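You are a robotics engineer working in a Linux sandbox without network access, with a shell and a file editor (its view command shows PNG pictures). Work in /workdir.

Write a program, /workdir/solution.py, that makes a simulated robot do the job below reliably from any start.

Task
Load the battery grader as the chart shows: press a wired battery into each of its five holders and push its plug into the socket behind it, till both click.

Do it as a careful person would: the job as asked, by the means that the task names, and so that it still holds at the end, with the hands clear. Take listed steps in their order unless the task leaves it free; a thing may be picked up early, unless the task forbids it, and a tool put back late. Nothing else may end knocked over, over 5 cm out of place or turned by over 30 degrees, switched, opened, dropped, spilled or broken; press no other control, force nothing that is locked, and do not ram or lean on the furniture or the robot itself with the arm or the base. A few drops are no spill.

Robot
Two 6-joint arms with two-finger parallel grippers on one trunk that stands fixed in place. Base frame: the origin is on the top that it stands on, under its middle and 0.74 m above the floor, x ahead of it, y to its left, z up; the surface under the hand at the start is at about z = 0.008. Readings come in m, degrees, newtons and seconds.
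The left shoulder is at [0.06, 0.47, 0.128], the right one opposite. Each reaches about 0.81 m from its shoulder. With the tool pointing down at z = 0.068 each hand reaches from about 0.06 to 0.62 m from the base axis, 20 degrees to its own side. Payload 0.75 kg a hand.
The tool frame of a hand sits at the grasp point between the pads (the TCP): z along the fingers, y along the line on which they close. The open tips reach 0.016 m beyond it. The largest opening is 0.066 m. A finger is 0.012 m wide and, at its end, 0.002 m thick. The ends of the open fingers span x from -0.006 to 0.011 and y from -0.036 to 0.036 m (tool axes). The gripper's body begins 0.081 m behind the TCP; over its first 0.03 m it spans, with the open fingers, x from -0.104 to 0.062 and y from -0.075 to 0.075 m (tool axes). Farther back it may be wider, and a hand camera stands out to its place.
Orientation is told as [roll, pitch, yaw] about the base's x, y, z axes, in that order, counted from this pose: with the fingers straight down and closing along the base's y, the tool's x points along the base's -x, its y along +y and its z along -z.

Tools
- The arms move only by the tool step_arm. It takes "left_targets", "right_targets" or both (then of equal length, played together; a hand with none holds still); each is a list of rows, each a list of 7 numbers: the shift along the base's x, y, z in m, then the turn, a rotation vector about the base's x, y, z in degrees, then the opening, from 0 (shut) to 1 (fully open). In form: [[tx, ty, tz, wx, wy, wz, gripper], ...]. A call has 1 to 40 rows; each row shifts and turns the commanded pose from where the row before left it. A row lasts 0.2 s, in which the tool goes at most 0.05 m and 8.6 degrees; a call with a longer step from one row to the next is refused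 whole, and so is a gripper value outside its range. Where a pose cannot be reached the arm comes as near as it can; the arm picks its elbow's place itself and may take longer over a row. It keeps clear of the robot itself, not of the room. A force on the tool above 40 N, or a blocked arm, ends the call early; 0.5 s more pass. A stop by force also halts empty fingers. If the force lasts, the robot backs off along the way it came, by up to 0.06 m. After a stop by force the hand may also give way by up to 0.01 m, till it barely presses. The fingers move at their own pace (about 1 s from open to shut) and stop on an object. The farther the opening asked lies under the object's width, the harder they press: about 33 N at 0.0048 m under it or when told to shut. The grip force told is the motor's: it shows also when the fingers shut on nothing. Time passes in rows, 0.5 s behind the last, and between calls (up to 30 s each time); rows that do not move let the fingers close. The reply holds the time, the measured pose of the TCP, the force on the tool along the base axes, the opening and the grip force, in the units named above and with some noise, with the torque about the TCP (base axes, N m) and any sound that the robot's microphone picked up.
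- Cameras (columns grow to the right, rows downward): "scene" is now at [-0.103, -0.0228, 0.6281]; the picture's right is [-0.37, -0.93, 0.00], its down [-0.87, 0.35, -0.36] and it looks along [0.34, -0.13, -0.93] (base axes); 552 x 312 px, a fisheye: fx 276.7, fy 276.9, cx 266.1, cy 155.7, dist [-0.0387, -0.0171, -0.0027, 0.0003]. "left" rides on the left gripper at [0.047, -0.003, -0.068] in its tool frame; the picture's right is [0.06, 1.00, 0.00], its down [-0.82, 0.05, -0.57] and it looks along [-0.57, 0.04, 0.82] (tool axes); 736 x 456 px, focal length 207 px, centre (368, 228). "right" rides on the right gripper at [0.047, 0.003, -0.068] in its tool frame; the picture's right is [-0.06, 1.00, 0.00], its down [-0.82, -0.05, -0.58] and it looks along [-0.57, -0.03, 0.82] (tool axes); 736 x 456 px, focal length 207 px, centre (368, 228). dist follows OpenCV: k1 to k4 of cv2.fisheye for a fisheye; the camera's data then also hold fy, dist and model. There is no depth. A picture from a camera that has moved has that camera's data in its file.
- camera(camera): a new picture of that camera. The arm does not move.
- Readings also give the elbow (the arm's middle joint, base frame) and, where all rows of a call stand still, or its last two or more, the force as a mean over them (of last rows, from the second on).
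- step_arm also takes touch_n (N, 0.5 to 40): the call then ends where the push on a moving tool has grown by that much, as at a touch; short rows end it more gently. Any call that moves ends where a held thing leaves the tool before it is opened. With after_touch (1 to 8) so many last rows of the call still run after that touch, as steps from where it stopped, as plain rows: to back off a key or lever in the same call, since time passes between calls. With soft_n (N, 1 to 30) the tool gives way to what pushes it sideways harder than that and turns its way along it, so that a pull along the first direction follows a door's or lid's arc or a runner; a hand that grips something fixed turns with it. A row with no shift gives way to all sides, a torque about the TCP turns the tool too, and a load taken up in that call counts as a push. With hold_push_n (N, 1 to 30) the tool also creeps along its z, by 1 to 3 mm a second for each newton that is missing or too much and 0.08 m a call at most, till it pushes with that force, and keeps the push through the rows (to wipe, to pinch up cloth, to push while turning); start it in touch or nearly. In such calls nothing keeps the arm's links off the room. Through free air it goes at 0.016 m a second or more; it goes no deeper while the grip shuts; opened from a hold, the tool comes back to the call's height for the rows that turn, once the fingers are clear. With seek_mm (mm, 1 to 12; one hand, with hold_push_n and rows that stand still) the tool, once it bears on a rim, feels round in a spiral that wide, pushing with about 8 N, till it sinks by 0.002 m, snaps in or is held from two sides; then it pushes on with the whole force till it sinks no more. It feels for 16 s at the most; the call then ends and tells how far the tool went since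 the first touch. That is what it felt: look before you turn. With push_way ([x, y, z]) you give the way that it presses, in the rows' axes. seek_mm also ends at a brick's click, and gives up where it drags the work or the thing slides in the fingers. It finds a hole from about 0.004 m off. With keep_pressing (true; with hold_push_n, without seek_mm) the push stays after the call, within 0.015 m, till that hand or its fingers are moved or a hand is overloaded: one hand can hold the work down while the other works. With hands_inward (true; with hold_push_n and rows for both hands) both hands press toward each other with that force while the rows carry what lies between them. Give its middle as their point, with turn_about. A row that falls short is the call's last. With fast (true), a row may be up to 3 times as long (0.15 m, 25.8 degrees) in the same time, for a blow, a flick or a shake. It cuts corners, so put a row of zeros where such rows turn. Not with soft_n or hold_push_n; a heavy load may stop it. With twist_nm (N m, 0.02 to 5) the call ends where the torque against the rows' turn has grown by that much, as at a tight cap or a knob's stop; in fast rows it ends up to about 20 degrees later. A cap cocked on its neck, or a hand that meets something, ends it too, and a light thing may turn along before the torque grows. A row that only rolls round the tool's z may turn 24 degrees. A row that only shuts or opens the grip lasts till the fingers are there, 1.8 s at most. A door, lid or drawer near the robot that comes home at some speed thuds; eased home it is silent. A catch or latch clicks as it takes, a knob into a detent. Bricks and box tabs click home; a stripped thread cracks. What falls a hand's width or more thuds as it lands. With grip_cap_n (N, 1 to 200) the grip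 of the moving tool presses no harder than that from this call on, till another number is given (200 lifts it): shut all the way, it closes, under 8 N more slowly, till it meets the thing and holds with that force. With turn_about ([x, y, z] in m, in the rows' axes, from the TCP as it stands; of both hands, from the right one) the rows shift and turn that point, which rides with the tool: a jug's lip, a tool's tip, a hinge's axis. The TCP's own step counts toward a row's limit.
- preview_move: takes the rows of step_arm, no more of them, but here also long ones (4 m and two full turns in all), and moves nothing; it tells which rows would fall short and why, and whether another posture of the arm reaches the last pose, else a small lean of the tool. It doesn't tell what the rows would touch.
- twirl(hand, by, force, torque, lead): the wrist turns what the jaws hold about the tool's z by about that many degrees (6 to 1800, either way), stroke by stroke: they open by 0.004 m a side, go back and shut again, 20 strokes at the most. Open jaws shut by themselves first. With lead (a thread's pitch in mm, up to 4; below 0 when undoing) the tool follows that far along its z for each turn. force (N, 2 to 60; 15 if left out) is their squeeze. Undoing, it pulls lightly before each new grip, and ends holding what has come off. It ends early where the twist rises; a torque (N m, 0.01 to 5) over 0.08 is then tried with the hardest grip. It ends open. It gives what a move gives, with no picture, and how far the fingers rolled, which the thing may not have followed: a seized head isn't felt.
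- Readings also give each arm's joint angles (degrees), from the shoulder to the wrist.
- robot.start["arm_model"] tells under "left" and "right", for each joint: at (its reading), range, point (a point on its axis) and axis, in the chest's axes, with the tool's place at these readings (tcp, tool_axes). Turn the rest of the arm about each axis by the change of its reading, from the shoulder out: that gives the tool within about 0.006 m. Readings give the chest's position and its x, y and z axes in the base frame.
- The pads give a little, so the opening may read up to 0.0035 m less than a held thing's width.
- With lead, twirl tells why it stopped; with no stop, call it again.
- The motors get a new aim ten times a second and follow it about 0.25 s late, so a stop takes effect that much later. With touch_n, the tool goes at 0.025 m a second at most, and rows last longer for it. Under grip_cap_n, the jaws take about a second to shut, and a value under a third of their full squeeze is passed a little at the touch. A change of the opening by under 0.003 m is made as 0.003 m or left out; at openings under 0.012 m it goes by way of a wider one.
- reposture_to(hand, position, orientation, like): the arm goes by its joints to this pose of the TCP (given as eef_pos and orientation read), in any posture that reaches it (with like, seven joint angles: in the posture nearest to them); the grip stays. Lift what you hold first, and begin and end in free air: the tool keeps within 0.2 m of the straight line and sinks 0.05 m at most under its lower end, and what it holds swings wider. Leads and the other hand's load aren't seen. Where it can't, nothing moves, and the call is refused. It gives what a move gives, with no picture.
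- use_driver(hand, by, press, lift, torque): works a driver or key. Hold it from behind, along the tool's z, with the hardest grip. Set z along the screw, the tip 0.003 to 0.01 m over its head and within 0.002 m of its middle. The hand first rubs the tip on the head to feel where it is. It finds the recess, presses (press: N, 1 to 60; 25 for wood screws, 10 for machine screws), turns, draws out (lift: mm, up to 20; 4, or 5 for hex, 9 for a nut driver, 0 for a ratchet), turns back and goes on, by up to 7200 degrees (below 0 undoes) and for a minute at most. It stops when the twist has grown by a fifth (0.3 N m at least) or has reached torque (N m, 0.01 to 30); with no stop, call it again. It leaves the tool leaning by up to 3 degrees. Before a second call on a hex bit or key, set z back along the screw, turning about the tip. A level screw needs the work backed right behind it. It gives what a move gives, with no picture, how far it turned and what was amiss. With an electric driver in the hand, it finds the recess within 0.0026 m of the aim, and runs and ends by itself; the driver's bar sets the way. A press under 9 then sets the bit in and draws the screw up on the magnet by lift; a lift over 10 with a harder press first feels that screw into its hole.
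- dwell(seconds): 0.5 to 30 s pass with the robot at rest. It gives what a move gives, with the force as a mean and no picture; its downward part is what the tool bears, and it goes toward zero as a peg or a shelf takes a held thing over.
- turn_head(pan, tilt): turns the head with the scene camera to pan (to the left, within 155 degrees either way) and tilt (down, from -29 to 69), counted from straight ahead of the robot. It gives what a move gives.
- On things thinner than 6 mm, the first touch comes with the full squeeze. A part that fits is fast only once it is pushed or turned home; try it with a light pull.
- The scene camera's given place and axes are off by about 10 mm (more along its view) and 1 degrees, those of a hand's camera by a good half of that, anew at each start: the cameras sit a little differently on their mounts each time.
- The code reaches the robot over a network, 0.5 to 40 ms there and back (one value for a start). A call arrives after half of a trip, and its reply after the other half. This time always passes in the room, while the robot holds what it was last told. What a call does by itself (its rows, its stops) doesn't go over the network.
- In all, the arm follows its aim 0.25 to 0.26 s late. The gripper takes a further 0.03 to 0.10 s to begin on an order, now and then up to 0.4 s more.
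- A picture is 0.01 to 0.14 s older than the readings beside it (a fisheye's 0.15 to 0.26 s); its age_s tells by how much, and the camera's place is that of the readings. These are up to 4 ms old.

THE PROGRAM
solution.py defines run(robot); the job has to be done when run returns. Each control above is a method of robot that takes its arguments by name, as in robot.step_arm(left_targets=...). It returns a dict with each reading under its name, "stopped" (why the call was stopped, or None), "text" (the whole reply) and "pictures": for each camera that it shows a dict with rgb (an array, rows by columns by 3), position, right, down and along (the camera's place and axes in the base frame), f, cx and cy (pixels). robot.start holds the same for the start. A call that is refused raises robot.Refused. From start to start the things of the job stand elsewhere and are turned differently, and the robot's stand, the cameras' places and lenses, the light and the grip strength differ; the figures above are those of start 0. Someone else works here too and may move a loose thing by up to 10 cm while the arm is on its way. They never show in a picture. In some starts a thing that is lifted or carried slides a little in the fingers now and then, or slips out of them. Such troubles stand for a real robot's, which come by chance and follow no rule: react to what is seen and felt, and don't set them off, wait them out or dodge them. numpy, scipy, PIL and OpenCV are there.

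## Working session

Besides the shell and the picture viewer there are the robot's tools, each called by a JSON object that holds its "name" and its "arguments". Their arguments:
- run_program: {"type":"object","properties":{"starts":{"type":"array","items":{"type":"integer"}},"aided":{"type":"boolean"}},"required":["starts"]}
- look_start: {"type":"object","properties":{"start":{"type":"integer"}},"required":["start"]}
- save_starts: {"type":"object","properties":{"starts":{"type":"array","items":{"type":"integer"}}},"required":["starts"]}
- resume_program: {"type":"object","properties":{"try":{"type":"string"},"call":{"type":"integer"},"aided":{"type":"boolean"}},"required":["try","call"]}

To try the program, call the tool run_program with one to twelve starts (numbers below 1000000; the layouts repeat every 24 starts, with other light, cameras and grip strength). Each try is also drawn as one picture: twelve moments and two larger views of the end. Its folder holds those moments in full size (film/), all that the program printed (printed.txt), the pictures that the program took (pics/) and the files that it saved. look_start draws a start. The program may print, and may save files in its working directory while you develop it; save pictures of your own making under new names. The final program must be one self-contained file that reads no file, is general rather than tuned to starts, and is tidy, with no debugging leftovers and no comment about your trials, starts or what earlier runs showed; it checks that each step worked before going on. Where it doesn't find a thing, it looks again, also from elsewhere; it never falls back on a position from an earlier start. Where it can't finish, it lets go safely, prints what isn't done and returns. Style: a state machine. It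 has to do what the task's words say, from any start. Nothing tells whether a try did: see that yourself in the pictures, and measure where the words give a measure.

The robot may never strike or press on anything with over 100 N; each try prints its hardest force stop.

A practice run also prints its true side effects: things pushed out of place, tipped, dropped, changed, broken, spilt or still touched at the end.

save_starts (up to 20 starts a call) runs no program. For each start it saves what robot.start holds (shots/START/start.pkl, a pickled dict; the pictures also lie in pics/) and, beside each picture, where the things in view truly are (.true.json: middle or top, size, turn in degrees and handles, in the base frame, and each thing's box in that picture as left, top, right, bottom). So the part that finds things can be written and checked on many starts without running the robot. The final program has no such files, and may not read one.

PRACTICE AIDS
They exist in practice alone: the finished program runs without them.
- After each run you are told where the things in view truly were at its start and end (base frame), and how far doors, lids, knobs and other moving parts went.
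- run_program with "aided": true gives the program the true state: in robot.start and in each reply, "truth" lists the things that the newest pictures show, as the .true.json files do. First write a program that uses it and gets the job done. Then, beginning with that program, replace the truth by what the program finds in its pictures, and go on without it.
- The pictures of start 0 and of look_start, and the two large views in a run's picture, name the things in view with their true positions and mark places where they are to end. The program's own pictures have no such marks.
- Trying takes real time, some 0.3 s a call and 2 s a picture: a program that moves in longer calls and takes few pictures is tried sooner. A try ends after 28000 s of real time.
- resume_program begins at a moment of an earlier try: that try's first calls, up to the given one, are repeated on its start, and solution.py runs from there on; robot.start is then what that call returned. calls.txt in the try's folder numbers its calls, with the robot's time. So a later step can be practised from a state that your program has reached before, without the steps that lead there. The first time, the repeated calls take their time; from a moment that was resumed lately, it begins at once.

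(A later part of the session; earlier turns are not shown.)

View /tmp/m.png

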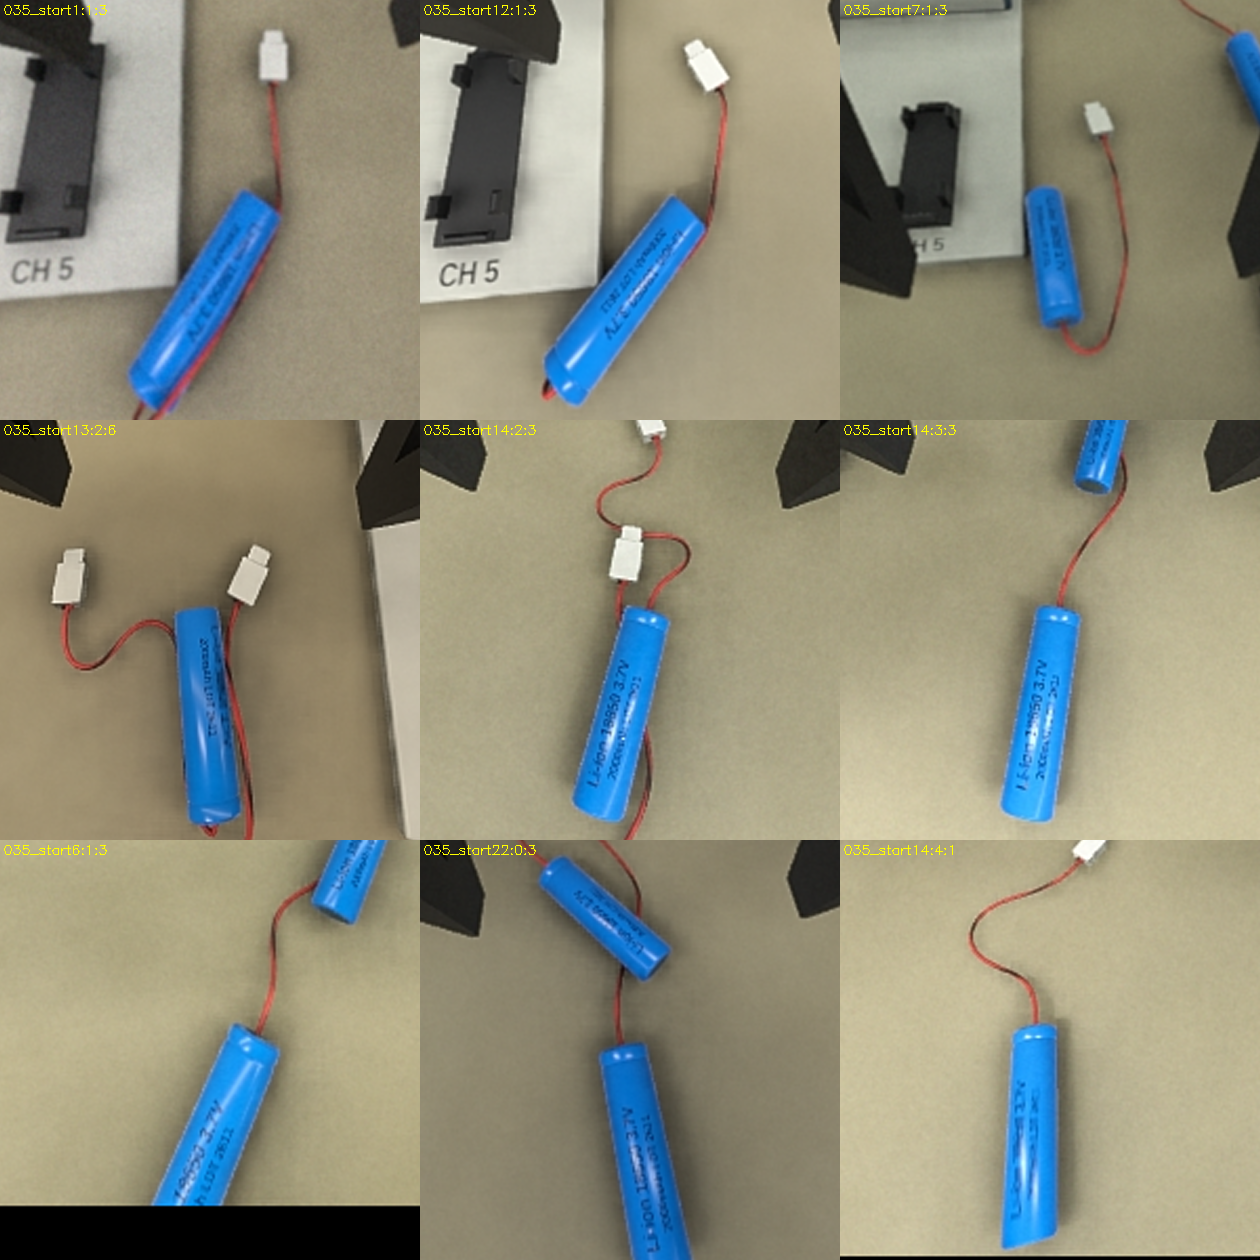

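```bash
cd /workdir && wc -l src/* dev/*.py && cat src/a_head.py src/b_vision.py
```

```text
   136 src/a_head.py
   287 src/b_vision.py
    53 src/b_wlead.py
   112 src/b_xplug.py
   406 src/c_arm.py
   561 src/e_job.py
    25 dev/base.py
    42 dev/drv.py
    10 dev/dshow.py
    17 dev/e1.py
    24 dev/e10.py
    43 dev/e11.py
     8 dev/e12.py
    26 dev/e2.py
    29 dev/e3.py
    12 dev/e4.py
    16 dev/e5.py
    48 dev/e6.py
    16 dev/e7.py
    11 dev/e8.py
    26 dev/e9.py
     5 dev/emb.py
    86 dev/fit0.py
    48 dev/fit1.py
    54 dev/fit2.py
    30 dev/fit3.py
    13 dev/geo.py
    25 dev/lib.py
    15 dev/mont.py
     8 dev/mv.py
    20 dev/odd.py
    48 dev/p1.py
    52 dev/p2.py
     3 dev/res.py
    30 dev/sim_settle.py
    16 dev/t1.py
     9 dev/t2.py
    31 dev/t3.py
    10 dev/t4.py
    11 dev/t5.py
    21 dev/t6.py
    12 dev/v1.py
    12 dev/v2.py
     9 dev/v3.py
    47 dev/x_common.py
    20 dev/x_dev.py
  2543 total
"""Load the battery grader: a battery into each holder, its plug into the socket behind.

Lengths are in metres and angles in radians unless a name says otherwise. "World" is the
grader's frame: its origin lies on the bench under the middle holder, x points to the sockets.
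"""
import re
from collections import Counter
from enum import Enum

import cv2
import numpy as np
from scipy import ndimage
from scipy.spatial.transform import Rotation

DEG = np.pi / 180
MM = 0.001
AHEAD, DOWN = np.array([1.0, 0, 0]), np.array([0, 0, -1.0])
GRID = np.indices((5, 5, 5)).reshape(3, -1).T - 2.0

# The grader.
CHANNEL_Y = 0.066 * np.arange(2, -3, -1)
GRADER_X, GRADER_HALF_Y = (-0.057, 0.205), 0.179
PLATE_Z = 0.008
HOLDER_HALF = (0.0378, 0.0138)
HOLDER_Z = 0.011
PANEL_X = 0.1247
SOCKET_Z = 0.0335
TOP_Z = 0.059
MARK_HALF = (0.01365, 0.0101)
HOLE_HALF = (0.0048, 0.0029)

# A wired battery. The x axes of battery and plug point away from the battery's free end.
CELL_HALF = 0.0325
CELL_R = 0.009
LEAD_LENGTH = (0.132, 0.156)
PLUG_BODY = np.array([(0, -6, -4), (17, 6, 4)]) * MM
PLUG_NOSE = np.array([(17, -4.3, -2.4), (24, 4.3, 2.4)]) * MM
NOSE_TIP = PLUG_NOSE[1] * (1, 0, 0)
ROOT_Z = 0.5 * MM

# The fingers, in the tool frame: the middle of their end edges, and their largest opening.
TIP = np.array([0.0035, 0.0, 0.016])
FULL_OPENING = 0.066


# ---------------------------------------------------------------------------- geometry

def rot(vector):
    """Rotation matrix of a rotation vector."""
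    return cv2.Rodrigues(np.asarray(vector, float))[0]


def rotvec(matrix):
    return Rotation.from_matrix(matrix[:3, :3]).as_rotvec()


def pose(turn=None, place=(0, 0, 0)):
    out = np.eye(4)
    if turn is not None:
        out[:3, :3] = turn
    out[:3, 3] = place
    return out


def inv(frame):
    return pose(frame[:3, :3].T, -frame[:3, :3].T @ frame[:3, 3])


def apply(frame, points):
    return np.asarray(points, float) @ frame[:3, :3].T + frame[:3, 3]


def shifted(frame, x=0.0, y=0.0, z=0.0):
    return pose(frame[:3, :3], frame[:3, 3] + (x, y, z))


def nudged(frame, step):
    """The frame turned about its origin by step[:3] and shifted by step[3:], in outer axes."""
    return pose(rot(step[:3]) @ frame[:3, :3], frame[:3, 3] + step[3:])


def between(start, end):
    """The step that nudges start into end."""
    return np.r_[rotvec(end[:3, :3] @ start[:3, :3].T), end[:3, 3] - start[:3, 3]]


def flat_pose(place, yaw):
    return pose(rot((0, 0, yaw)), place)


def pointing(place, way):
    """The pose at place whose x axis runs along way, and whose y axis is level."""
    side = unit(np.cross((0, 0, 1), way))
    return pose(np.stack([unit(way), side, np.cross(unit(way), side)], axis=1), place)


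def heading(frame):
    return np.arctan2(frame[1, 0], frame[0, 0])


def wrap(angle):
    return (angle + np.pi) % (2 * np.pi) - np.pi


def unit(vectors):
    return vectors / np.maximum(np.linalg.norm(vectors, axis=-1, keepdims=True), 1e-12)


def tip_pose(place, yaw=0.0, tilt=0.0, roll=0.0):
    """Tool pose with the fingertips at place, facing along yaw, the fingers tilted forward."""
    turn = rot((0, 0, yaw)) @ rot((roll, 0, 0)) @ rot((0, -tilt, 0)) @ np.diag([-1.0, 1.0, -1.0])
    return pose(turn, np.asarray(place, float) - turn @ TIP)



def distance(a, b):
    """How far apart two poses are, seen from above."""
    return np.linalg.norm(a[:2, 3] - b[:2, 3])


def seat_pose(channel):
    """The pose of a battery that is home."""
    return flat_pose((0, CHANNEL_Y[channel], HOLDER_Z + CELL_R), 0)


def socket_pose(channel):
    """The pose of a plug that is home."""
    return flat_pose((PANEL_X - PLUG_BODY[1, 0], CHANNEL_Y[channel], SOCKET_Z), 0)


def ground(points, margin=0.0):
    """The height of the bench or of the loaded grader under world points, its parts grown by a margin."""
    x, y = points[..., 0], np.abs(points[..., 1])
    grader = (x > GRADER_X[0] - margin) & (x < GRADER_X[1] + margin) & (y < GRADER_HALF_Y + margin)
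    holder = (np.abs(x) < HOLDER_HALF[0] + margin) & (np.abs(y[..., None] - CHANNEL_Y).min(axis=-1) < HOLDER_HALF[1] + margin)
    return grader * np.select([x > PANEL_X - margin, holder], [TOP_Z, HOLDER_Z + 2 * CELL_R], PLATE_Z)

# ---------------------------------------------------------------------------- pictures

class View:
    """A picture with its lens, and the colour layers that the edge fits use."""

    def __init__(self, picture):
        self.rgb = np.asarray(picture["rgb"], np.float32)
        self.focal = np.array([picture["f"], picture.get("fy", picture["f"])])
        self.centre = np.array([picture["cx"], picture["cy"]]) - 0.5
        self.fisheye = picture.get("dist") if picture.get("model") == "fisheye" else None
        axes = np.stack([picture[name] for name in ("right", "down", "along")], axis=1)
        self.told = pose(Rotation.from_matrix(axes).as_matrix(), picture["position"])
        self.camera = None
        self.cover = np.zeros(self.rgb.shape[:2], bool)
        self.smooth = cv2.GaussianBlur(self.rgb, (0, 0), 0.7)

    def pixels(self, points):
        """Where points of the camera's frame show in the picture."""
        flat = points[..., :2] / np.maximum(points[..., 2:], 1e-4)
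        if self.fisheye is not None:
            radius = np.maximum(np.linalg.norm(flat, axis=-1, keepdims=True), 1e-9)
            angle = np.arctan(radius)
            bend = 1 + sum(k * angle ** (2 * i + 2) for i, k in enumerate(self.fisheye))
            flat = flat * angle * bend / radius
        return flat * self.focal + self.centre

    def colours(self, pixels):
        """The colours at a grid of pixel positions; black outside of the picture."""
        grid = np.clip(pixels, -9, 9999).astype(np.float32)
        return cv2.remap(self.smooth, grid[..., 0], grid[..., 1], cv2.INTER_LINEAR)

    def contains(self, pixels, margin=3):
        size = np.array(self.rgb.shape[1::-1])
        return np.all((pixels > margin) & (pixels < size - 1 - margin), axis=-1)

    def shows(self, points):
        """Which world points lie in the picture and not behind the fingers."""
        pixels = self.pixels(apply(inv(self.camera), points))
        inside = self.contains(pixels)
        columns, rows = np.moveaxis((pixels * inside[..., None]).astype(int), -1, 0)
        return inside & ~self.cover[rows, columns]

    def plan(self, middle, half, height, step):
        """The level plane at that height as seen from above, and the place of each pixel."""
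        xs, ys = (m + np.arange(-h, h + step / 2, step) for m, h in zip(middle, half))
        places = np.stack(np.meshgrid(xs, ys, indexing="ij"), axis=-1)
        points = np.dstack([places, np.full(places.shape[:2], height)])
        return self.colours(self.pixels(apply(inv(self.camera), points))), places


def grey(rgb):
    return rgb.mean(axis=-1)


def blueness(rgb):
    return (rgb[..., 2] - rgb[..., 0]) / (grey(rgb) + 20)


def yellowness(rgb):
    return ((rgb[..., 0] + rgb[..., 1]) / 2 - rgb[..., 2]) / (grey(rgb) + 20)


def redness(rgb):
    return (rgb[..., 0] - rgb[..., 1]) / (grey(rgb) + 20)


# Kinds of edges: colour weights that rise outward, and a test of the colours inside and outside.
DARK, YELLOW, BLUE, WHITE = range(4)
EDGE_WEIGHTS = np.array([[1 / 3, 1 / 3, 1 / 3], [-0.5, -0.5, 1], [1, 0, -1], [-0.2, -0.3, -0.5]])
EDGE_TESTS = (
    lambda inside, outside: (grey(inside) < 0.7 * grey(outside)) & (blueness(inside) < 0.35),
    lambda inside, outside: (yellowness(inside) > 0.4) & (grey(outside) > 0.7 * grey(inside)),
    lambda inside, outside: (blueness(inside) > 0.4) & (blueness(outside) < 0.6 * blueness(inside)),
    lambda inside, outside: grey(inside) > grey(outside) + 4,
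)


def sampled(segments):
    """Edge points with direction, outward side and kind, from (from, to, outward, kind, count)."""
    rows = [np.r_[np.add(a, t * np.subtract(b, a)), np.subtract(b, a), outward, kind]
            for a, b, outward, kind, count in segments for t in (np.arange(count) + 0.5) / count]
    return np.array(rows)


def find_edges(view, edges, seen, reach):
    """Look across each edge point for its edge: which were found, where, and the normals."""
    points = apply(seen, edges[:, :3])
    here = view.pixels(points)
    along, outward = (view.pixels(points + 1e-4 * unit(edges[:, i:i + 3]) @ seen[:3, :3].T) - here
                      for i in (3, 6))
    along = unit(along)
    normal = along[:, ::-1] * (1, -1)
    normal *= np.where(np.sum(normal * outward, axis=1) < 0, -1, 1)[:, None]
    kind = edges[:, 9].astype(int)
    offsets = np.arange(-reach - 2.5, reach + 2.6, 0.5)
    line = here[:, None] + normal[:, None] * offsets[:, None]
    strips = [view.colours(line + side * along[:, None]) for side in (-1, 0, 1)]
    colours = sum(strips) / 3
    level = np.einsum("nkc,nc->nk", colours, EDGE_WEIGHTS[kind])
    rise = level[:, 2:] - level[:, :-2]
    before, peak, after = rise[:, 3:-5], rise[:, 4:-4], rise[:, 5:-3]
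    crosswise = np.einsum("nkc,nc->nk", strips[2] - strips[0], EDGE_WEIGHTS[kind])[:, 5:-5] / 2
    good = (peak >= before) & (peak > after) & (peak > 2.5) & (np.abs(crosswise) < 0.6 * peak + 1)
    for index, test in enumerate(EDGE_TESTS):
        rows = kind == index
        good[rows] &= test(colours[rows, 1:-9], colours[rows, 9:-1])
    best = np.argmax(good * peak / (1 + (offsets[5:-5] / reach) ** 2), axis=1)
    pick = np.arange(len(best)), best
    bend = np.minimum(before[pick] - 2 * peak[pick] + after[pick], -1e-6)
    offset = offsets[5:-5][best] + np.clip(0.25 * (before[pick] - after[pick]) / bend, -0.5, 0.5)
    found = good[pick] & (points[:, 2] > 0.015) & view.contains(here, reach / 2 + 3)
    return found, here + normal * offset[:, None], normal


class Fit:
    """A model laid onto its edges in a picture.

    The model's frame is given in a reference frame, in which the camera stands at `camera`.
    `spread` holds the doubt of the guess, as standard deviations of a nudge in the model's axes.
    """

    def __init__(self, view, outline, camera, guess, spread, reaches, pivot=(0, 0, 0)):
        start = inv(camera) @ guess
        prior = np.diag(1 / np.square(spread))
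        step = np.zeros(6)
        for reach in reaches:
            seen = start @ self._motion(step, pivot)
            edges = outline(inv(seen)[:3, 3])
            found, target, normal = find_edges(view, edges, seen, reach)
            points, target, normal = edges[found, :3], target[found], normal[found]
            scale = max(reach / 5, 0.4)
            for _ in range(4):
                seen = start @ self._motion(step, pivot)
                local = apply(seen, points)
                miss = np.sum((view.pixels(local) - target) * normal, axis=1)
                lateral = normal * view.focal / local[:, 2:]
                depth = -np.sum(lateral * local[:, :2], axis=1) / local[:, 2]
                slope = np.c_[lateral, depth] @ seen[:3, :3]
                jacobian = np.c_[np.cross(points - pivot, slope), slope]
                weight = 1 / (1 + (miss / scale) ** 2) / (1.5 * scale) ** 2
                self.information = jacobian.T @ (jacobian * weight[:, None]) + prior
                step -= np.linalg.solve(self.information, jacobian.T @ (weight * miss) + prior @ step)
        self.step = step
        self.pose = guess @ self._motion(step, pivot)
        self.matched = edges[found][np.abs(miss) < 0.8]
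        self.count = len(self.matched)
        self.doubt = np.sqrt(np.diag(np.linalg.inv(self.information)))

    @staticmethod
    def _motion(step, pivot):
        turn = rot(step[:3])
        return pose(turn, pivot + step[3:] - turn @ pivot)


def grader_outline(eye):
    """The outlines of the holders' bases, of the sockets' yellow marks and of their holes."""
    half_x, half_y = HOLDER_HALF
    segments = []
    for y in CHANNEL_Y:
        for side in (1, -1):
            edge = y + side * half_y
            z = PLATE_Z if side * (eye[1] - edge) > 0 else HOLDER_Z
            segments.append(((-0.018, edge, z), (0.018, edge, z), (0, side, 0), DARK, 7))
            end = side * half_x
            if side * (eye[0] - end) > 0:
                segments.append(((end, y - 0.011, PLATE_Z), (end, y + 0.011, PLATE_Z), (side, 0, 0), DARK, 6))
            for (wide, high), kind, count in ((MARK_HALF, YELLOW, 5), (HOLE_HALF, DARK, 2)):
                for sense in (np.array([0, 1, 0]), np.array([0, 0, 1])):
                    middle = np.array([PANEL_X, y, SOCKET_Z]) + side * sense * (0, wide, high)
                    run = 0.75 * (1 - sense) * (0, wide, high)
                    segments.append((middle - run, middle + run, side * sense, kind, count))
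    return sampled(segments)


def finger_lines(width):
    """For each finger at that opening, in the tool frame: its inner, end and outer edge."""
    lines = np.array([[(-1.4, -0.2, 16.2), (-13.0, 3.0, -14.3)], [(-1.4, -0.2, 16.2), (8.5, -0.2, 16.0)],
                      [(8.5, 1.4, 16.0), (12.9, 9.9, -4.2)]]) * MM + (0, width / 2, 0)
    return lines, lines * (1, -1, 1)


def finger_outline(width):
    segments = []
    for side, lines in zip((1, -1), finger_lines(width)):
        for (a, b), outward, count in zip(lines, ((0, -side, 0), (0, -side, 0), (1, side, 0)), (12, 6, 10)):
            segments.append((a + 0.12 * (b - a), b - 0.12 * (b - a), outward, DARK, count))
    edges = sampled(segments)
    return lambda eye: edges


def finger_cover(view, mount, width):
    """The part of a hand's picture that its own fingers hide."""
    cover = np.zeros(view.rgb.shape[:2], np.uint8)
    for lines in finger_lines(width):
        inner, _, outer = view.pixels(apply(inv(mount), lines))
        far = [line[0] + 2000 * unit(line[1] - line[0]) for line in (inner, outer)]
        cv2.fillConvexPoly(cover, np.round([far[0], inner[0], outer[0], far[1]]).astype(np.int32), 1)
    return cv2.dilate(cover, np.ones((5, 5), np.uint8)) > 0


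def cell_outline(eye):
    """The outline of a battery as seen from eye."""
    toward = np.arctan2(eye[2], eye[1])
    spread = np.arccos(min(CELL_R / np.hypot(eye[1], eye[2]), 0.99))
    axis = np.array([1.0, 0, 0])
    segments = []
    for side in (1, -1):
        angle = toward + side * spread
        out = np.array([0, np.cos(angle), np.sin(angle)])
        segments.append((CELL_R * out - 0.029 * axis, CELL_R * out + 0.029 * axis, out, BLUE, 20))
        facing = side * eye[0] > CELL_HALF
        for angle in toward + np.pi * facing + np.linspace(-1, 1, 9):
            out = np.array([0, np.cos(angle), np.sin(angle)])
            rim = (CELL_R - 0.0003) * out + side * (CELL_HALF - 0.0003) * axis
            run = 1e-4 * np.cross(axis, out)
            segments.append((rim - run, rim + run, out if facing else side * axis, BLUE, 1))
    return sampled(segments)


def blobs(mask, places):
    """Middle, direction, length and width of each patch of a plan's mask."""
    labels, count = ndimage.label(mask)
    found = []
    for index, box in enumerate(ndimage.find_objects(labels)):
        points = places[box][labels[box] == index + 1]
        if len(points) > 12:
            values, vectors = np.linalg.eigh(np.cov(points.T))
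            width, length = np.sqrt(12 * np.maximum(values, 0))
            found.append((points.mean(axis=0), np.arctan2(vectors[1, 1], vectors[0, 1]), length, width))
    return found


def find_cells(view, middle, half, step, height=CELL_R):
    """Level poses of the batteries that show around a place, each either way round."""
    rgb, places = view.plan(middle, half, height, step)
    blue = np.clip((blueness(rgb) - 0.3) / 0.3, 0, 1)
    count = int(0.045 / step)
    offsets = (np.indices((2 * count + 1,) * 2).transpose(1, 2, 0) - count) * step
    yaws = np.arange(-90, 90, 6) * DEG
    kernels = []
    for yaw in yaws:
        along, across = np.abs(offsets @ rot((0, 0, yaw))[:2, :2]).transpose(2, 0, 1)
        inside = (along < 0.03) & (across < 0.007)
        around = (along < 0.043) & (across < 0.018) & ((along > 0.036) | (across > 0.012))
        kernels.append(inside / inside.sum() - 0.7 * around / around.sum())
    cells = []
    while len(cells) < 8:
        scores = np.array([cv2.filter2D(blue, -1, kernel) for kernel in kernels])
        turn, *peak = np.unravel_index(np.argmax(scores), scores.shape)
        if scores.max() < 0.5:
            break
        cells.append(flat_pose((*places[tuple(peak)], height), yaws[turn]))
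        along, across = np.abs((places - cells[-1][:2, 3]) @ cells[-1][:2, :2]).transpose(2, 0, 1)
        blue[(along < 0.036) & (across < 0.01)] = 0
    return cells


def find_holder_row(view, middle, half):
    """Middle, yaw and apparent scale of the row of five holders in view.camera's frame, or None."""
    rgb, places = view.plan(middle, half, HOLDER_Z, 1.5 * MM)
    level = grey(rgb)
    dark = (level > 0) & (level < 0.55 * ndimage.maximum_filter(ndimage.uniform_filter(level, 5), 25))
    spots = np.array([b[0] for b in blobs(dark & (blueness(rgb) < 0.35), places)
                      if 0.06 < b[2] < 0.105 and 0.02 < b[3] < 0.048]).reshape(-1, 2)
    best = None
    for first in spots:
        for last in spots:
            span = first - last
            scale = np.linalg.norm(span) / np.ptp(CHANNEL_Y)
            if not 0.85 < scale < 1.18 or span[1] < 2 * abs(span[0]):
                continue
            row = last + np.linspace(0, 1, 5)[:, None] * span
            miss = np.linalg.norm(row[:, None] - spots, axis=2).min(axis=1).max()
            beside = view.colours(view.pixels(apply(inv(view.camera), np.c_[
                row - (0.05 * scale, 0), np.full(5, PLATE_Z)])[None]))
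            if miss < 0.008 and np.median(grey(beside)) > 50 and (best is None or row[2, 0] < best[0][0]):
                best = row[2], np.arctan2(-span[0], span[1]), scale
    return best


def righted(camera, row):
    """The camera's world pose that puts a row of holders, seen from `camera`, where it belongs."""
    middle, yaw, scale = row
    world = inv(flat_pose((*middle, HOLDER_Z), yaw)) @ camera
    return pose(world[:3, :3], world[:3, 3] / scale + (0, 0, HOLDER_Z))
```

```bash
cd /workdir && cat src/b_wlead.py src/b_xplug.py
```

```text
LEAD_STEP = 0.004
BENDS = np.array([(0.0, 0.0)] + [(angle * np.cos(turn), angle * np.sin(turn))
                                 for ring, angle in enumerate(np.array([7, 15, 27, 45]) * DEG)
                                 for turn in (np.arange(8) + ring / 2) * np.pi / 4])


def lead_odds(view):
    """For each pixel, the log odds that a red lead shows there; zero where the fingers hide it."""
    level = np.clip(100 * redness(view.smooth) + 100, 0, 255)
    ridge = np.maximum(level - np.maximum(cv2.medianBlur(level.astype(np.uint8), 21), 100), 0) / 100
    odds = np.log(0.3 + 3 * ridge / (ridge + 0.3))
    return np.where(view.cover, 0, odds).astype(np.float32)


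def read_at(view, layer, points):
    """A layer's values where a grid of world points shows; zero outside of the picture."""
    grid = np.clip(view.pixels(apply(inv(view.camera), points)), -9, 9999).astype(np.float32)
    return cv2.remap(layer, grid[..., 0], grid[..., 1], cv2.INTER_LINEAR)


def trace_lead(views, cell):
    """Follow the lead from a battery's +x end through several pictures, by a beam search.

    Gives the points along the lead, and the mean log odds of a step in one picture.
    """
    layers = [lead_odds(view) for view in views]
    places = apply(cell, (CELL_HALF, 0, 0) + 1.5 * MM * GRID[GRID[:, 0] == 0])
    ways = np.tile(cell[:3, 0], (len(places), 1))
    scores, trails = np.zeros(len(places)), places[:, None]
    best = -np.inf, None
    for step in range(1, int(LEAD_LENGTH[1] / LEAD_STEP) + 1):
        bends = BENDS * (1.6 if step < 3 else 1)
        across = unit(np.cross(ways, (0.01, 0.02, 1)))
        aside = bends[:, :1] * across[:, None] + bends[:, 1:] * np.cross(ways, across)[:, None]
        angle = np.linalg.norm(bends, axis=1)
        turned = np.cos(angle)[:, None] * ways[:, None] + np.sinc(angle / np.pi)[:, None] * aside
        ends = places[:, None] + LEAD_STEP * turned
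        odds = [sum(read_at(view, layer, ends - back * turned) for back in (0, LEAD_STEP / 2)) / 2
                for view, layer in zip(views, layers)]
        mean = np.sum(odds, axis=0) / np.maximum(np.count_nonzero(odds, axis=0), 2)
        total = (scores[:, None] + mean + 0.5 * np.minimum(np.min(odds, axis=0), 0)
                 - np.log1p((np.linalg.norm(BENDS, axis=1) / (25 * DEG)) ** 2) - (ends[..., 2] < -3 * MM)).ravel()
        order = np.argsort(-total)[:6000]
        ends, turned = ends.reshape(-1, 3), turned.reshape(-1, 3)
        bins = np.round(np.c_[ends[order] / (1.2 * MM), turned[order] * 2]).astype(np.int64) @ 1000 ** np.arange(6)
        keep = order[np.sort(np.unique(bins, return_index=True)[1])[:600]]
        places, ways, scores = ends[keep], turned[keep], total[keep]
        trails = np.concatenate([trails[keep // len(BENDS)], places[:, None]], axis=1)
        if step * LEAD_STEP >= LEAD_LENGTH[0] and scores[0] > best[0]:
            best = scores[0], trails[0]
    return best[1], best[0] / len(best[1])


def plug_samples():
    """Points on the plug's edges (place, direction, both faces' normals) and on its faces."""
    edges, faces, axes = [], [], np.eye(3)
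    for box in (PLUG_BODY, PLUG_NOSE):
        middle, half = box.mean(axis=0), (box[1] - box[0]) / 2
        for a, b, c in ((0, 1, 2), (1, 2, 0), (2, 0, 1)):
            run, first, second = axes[[a, b, c]] * half
            count = round(half[a] / (1.3 * MM))
            for u, v in ((1, 1), (1, -1), (-1, 1), (-1, -1)):
                corner = middle + u * first + v * second
                if box is PLUG_BODY or corner[0] > box[0, 0] + MM:
                    edges += [np.r_[corner + t * run, axes[a], u * axes[b], v * axes[c]]
                              for t in 0.7 * np.linspace(-1, 1, count)]
                inward = (0.5 * (u * first + v * second) + (box is PLUG_NOSE and a > 0) * axes[0] * 1.2 * MM)
                faces += [middle + side * run + inward for side in (1, -1)]
    return np.array(edges, np.float32), np.array(faces, np.float32)


PLUG_EDGES, PLUG_FACES = plug_samples()
PLUG_TAIL = np.float32([(-1, 0, 0), (-2.5, 0, 0), (-4, 0, 0)]) * MM


def unhidden(points, eyes):
    """For each eye, which of the points in the plug's frame the plug does not hide."""
    rays = 1 / (eyes[:, None] - points + 1e-9)
    free = True
    for low, high in np.float32([PLUG_BODY, PLUG_NOSE]):
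        near, far = (low + 1e-5 - points) * rays, (high - 1e-5 - points) * rays
        free = free & (np.maximum(np.minimum(near, far).max(axis=2), 0) > np.maximum(near, far).min(axis=2))
    return free


class PlugSight:
    """Tells how well poses of a plug agree with one picture."""

    def __init__(self, view, blur):
        self.view = view
        white = np.percentile(grey(view.smooth), 90)
        level = cv2.GaussianBlur(view.rgb[..., 1:].mean(axis=2), (0, 0), blur) / white
        self.slopes = np.dstack(np.gradient(level)[::-1]).astype(np.float32) * blur
        colour = np.maximum(np.abs(redness(view.smooth)), np.abs(blueness(view.smooth) + 0.07))
        pale = np.clip((grey(view.smooth) / white - 0.2) / 0.15, 0, 1) * np.clip((0.25 - colour) / 0.1, 0, 1)
        self.layers = np.dstack([pale, lead_odds(view), ~view.cover]).astype(np.float32)

    def scores(self, turns, places):
        camera = self.view.camera
        eyes = np.einsum("nij,ni->nj", turns, camera[:3, 3] - places).astype(np.float32)
        turns, places = camera[:3, :3].T @ turns, (places - camera[:3, 3]) @ camera[:3, :3]

        def project(points):
            return np.clip(self.view.pixels(points @ turns.transpose(0, 2, 1) + places[:, None]), -9, 9999).astype(np.float32)

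        def read(layers, grid):
            return cv2.remap(layers, grid[..., 0], grid[..., 1], cv2.INTER_LINEAR)

        points = PLUG_EDGES[:, :3]
        grid = project(points)
        run = project(points + MM * PLUG_EDGES[:, 3:6]) - grid
        size = np.linalg.norm(run, axis=2) + 1e-6
        slope = read(self.slopes, grid)
        across = np.abs(slope[..., 0] * run[..., 1] - slope[..., 1] * run[..., 0]) / size
        along = np.abs(np.sum(slope * run, axis=2)) / size
        rays = unit(eyes[:, None] - points)
        facing = np.minimum(*(np.sum(rays * PLUG_EDGES[:, i:i + 3], axis=2) for i in (6, 9)))
        weight = unhidden(points, eyes) * read(self.layers, grid)[..., 2] * np.where(facing > 0, np.minimum(facing / 0.3, 1), 1)
        total = np.sum(weight * size * (np.log((across + 0.008) / (along + 0.008)) + 0.3 * np.log1p(across / 0.008) - 0.4), axis=1)
        scale = self.view.focal[0] * MM / np.linalg.norm(eyes, axis=1)
        grid = project(PLUG_FACES)
        pale, _, open_ = read(self.layers, grid).transpose(2, 0, 1)
        rough = np.log1p(np.linalg.norm(read(self.slopes, grid), axis=2) / 0.03)
        total -= scale * np.sum(unhidden(PLUG_FACES, eyes) * open_ * (3 * (1 - pale) + rough), axis=1)
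        return total + 2 * scale * np.sum(unhidden(PLUG_TAIL, eyes) * read(self.layers, project(PLUG_TAIL))[..., 1], axis=1)


def fit_plug(views, guess, spread, blurs=(2, 1.3, 0.8), count=900):
    """The plug's pose that suits the pictures best, by a cross-entropy search, and its score.

    `spread` is the doubt of the guess: turns about the plug's middle and shifts, in its own axes.
    """
    random = np.random.default_rng(0)
    middle = PLUG_BODY.mean(axis=0)
    steps = random.normal(size=(3 * count, 6))
    for blur in blurs:
        sights = [PlugSight(view, blur) for view in views]
        for _ in range(3):
            turns = Rotation.from_rotvec(steps[:, :3] * spread[:3]).as_matrix()
            places = apply(guess, middle + steps[:, 3:] * spread[3:] - turns @ middle)
            turns = guess[:3, :3] @ turns
            scores = sum(sight.scores(turns, places) for sight in sights)
            best = np.argsort(np.sum(steps ** 2, axis=1) - scores)[:40]
            elite = steps[best]
            scatter = random.multivariate_normal(np.zeros(6), np.cov(elite.T) / 3 + (0.04 * blur) ** 2 * np.eye(6), count)
            steps = np.vstack([elite, elite[np.arange(count) % 40] + scatter])
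    return pose(turns[best[0]], places[best[0]]), scores[best[0]]


def held_plug_outline(eye):
    """The edges of a plug between the fingers that show in any light: tip, rear face's sides, lead's root."""
    (_, wide, high), (tip, nose_wide, nose_high) = PLUG_BODY[1], PLUG_NOSE[1]
    return sampled([((tip, -0.8 * nose_wide, nose_high), (tip, 0.8 * nose_wide, nose_high), (0, 0, 1), WHITE, 8),
                    ((0, -1.6 * MM, ROOT_Z), (0, 1.6 * MM, ROOT_Z), (0, 0, 1), DARK, 6)]
                   + [((0, side * wide, -0.4 * high), (0, side * wide, 0.8 * high), (0, side, 0), WHITE, 5) for side in (1, -1)])


def locate_plug(views, lead):
    """The pose and score of the plug at the far end of a traced lead."""
    spread = np.r_[25 * DEG, 14 * DEG, 14 * DEG, 3 * MM, 2 * MM, 2 * MM]
    ends = range(len(lead) - 1, int(LEAD_LENGTH[0] / LEAD_STEP) - 1, -2)
    fits = [fit_plug(views, pointing(lead[end], lead[end] - lead[end - 5]), spread, (1.6,), 400) for end in ends]
    return fit_plug(views, max(fits, key=lambda fit: fit[1])[0], spread / 2, (1.3, 0.8))
```

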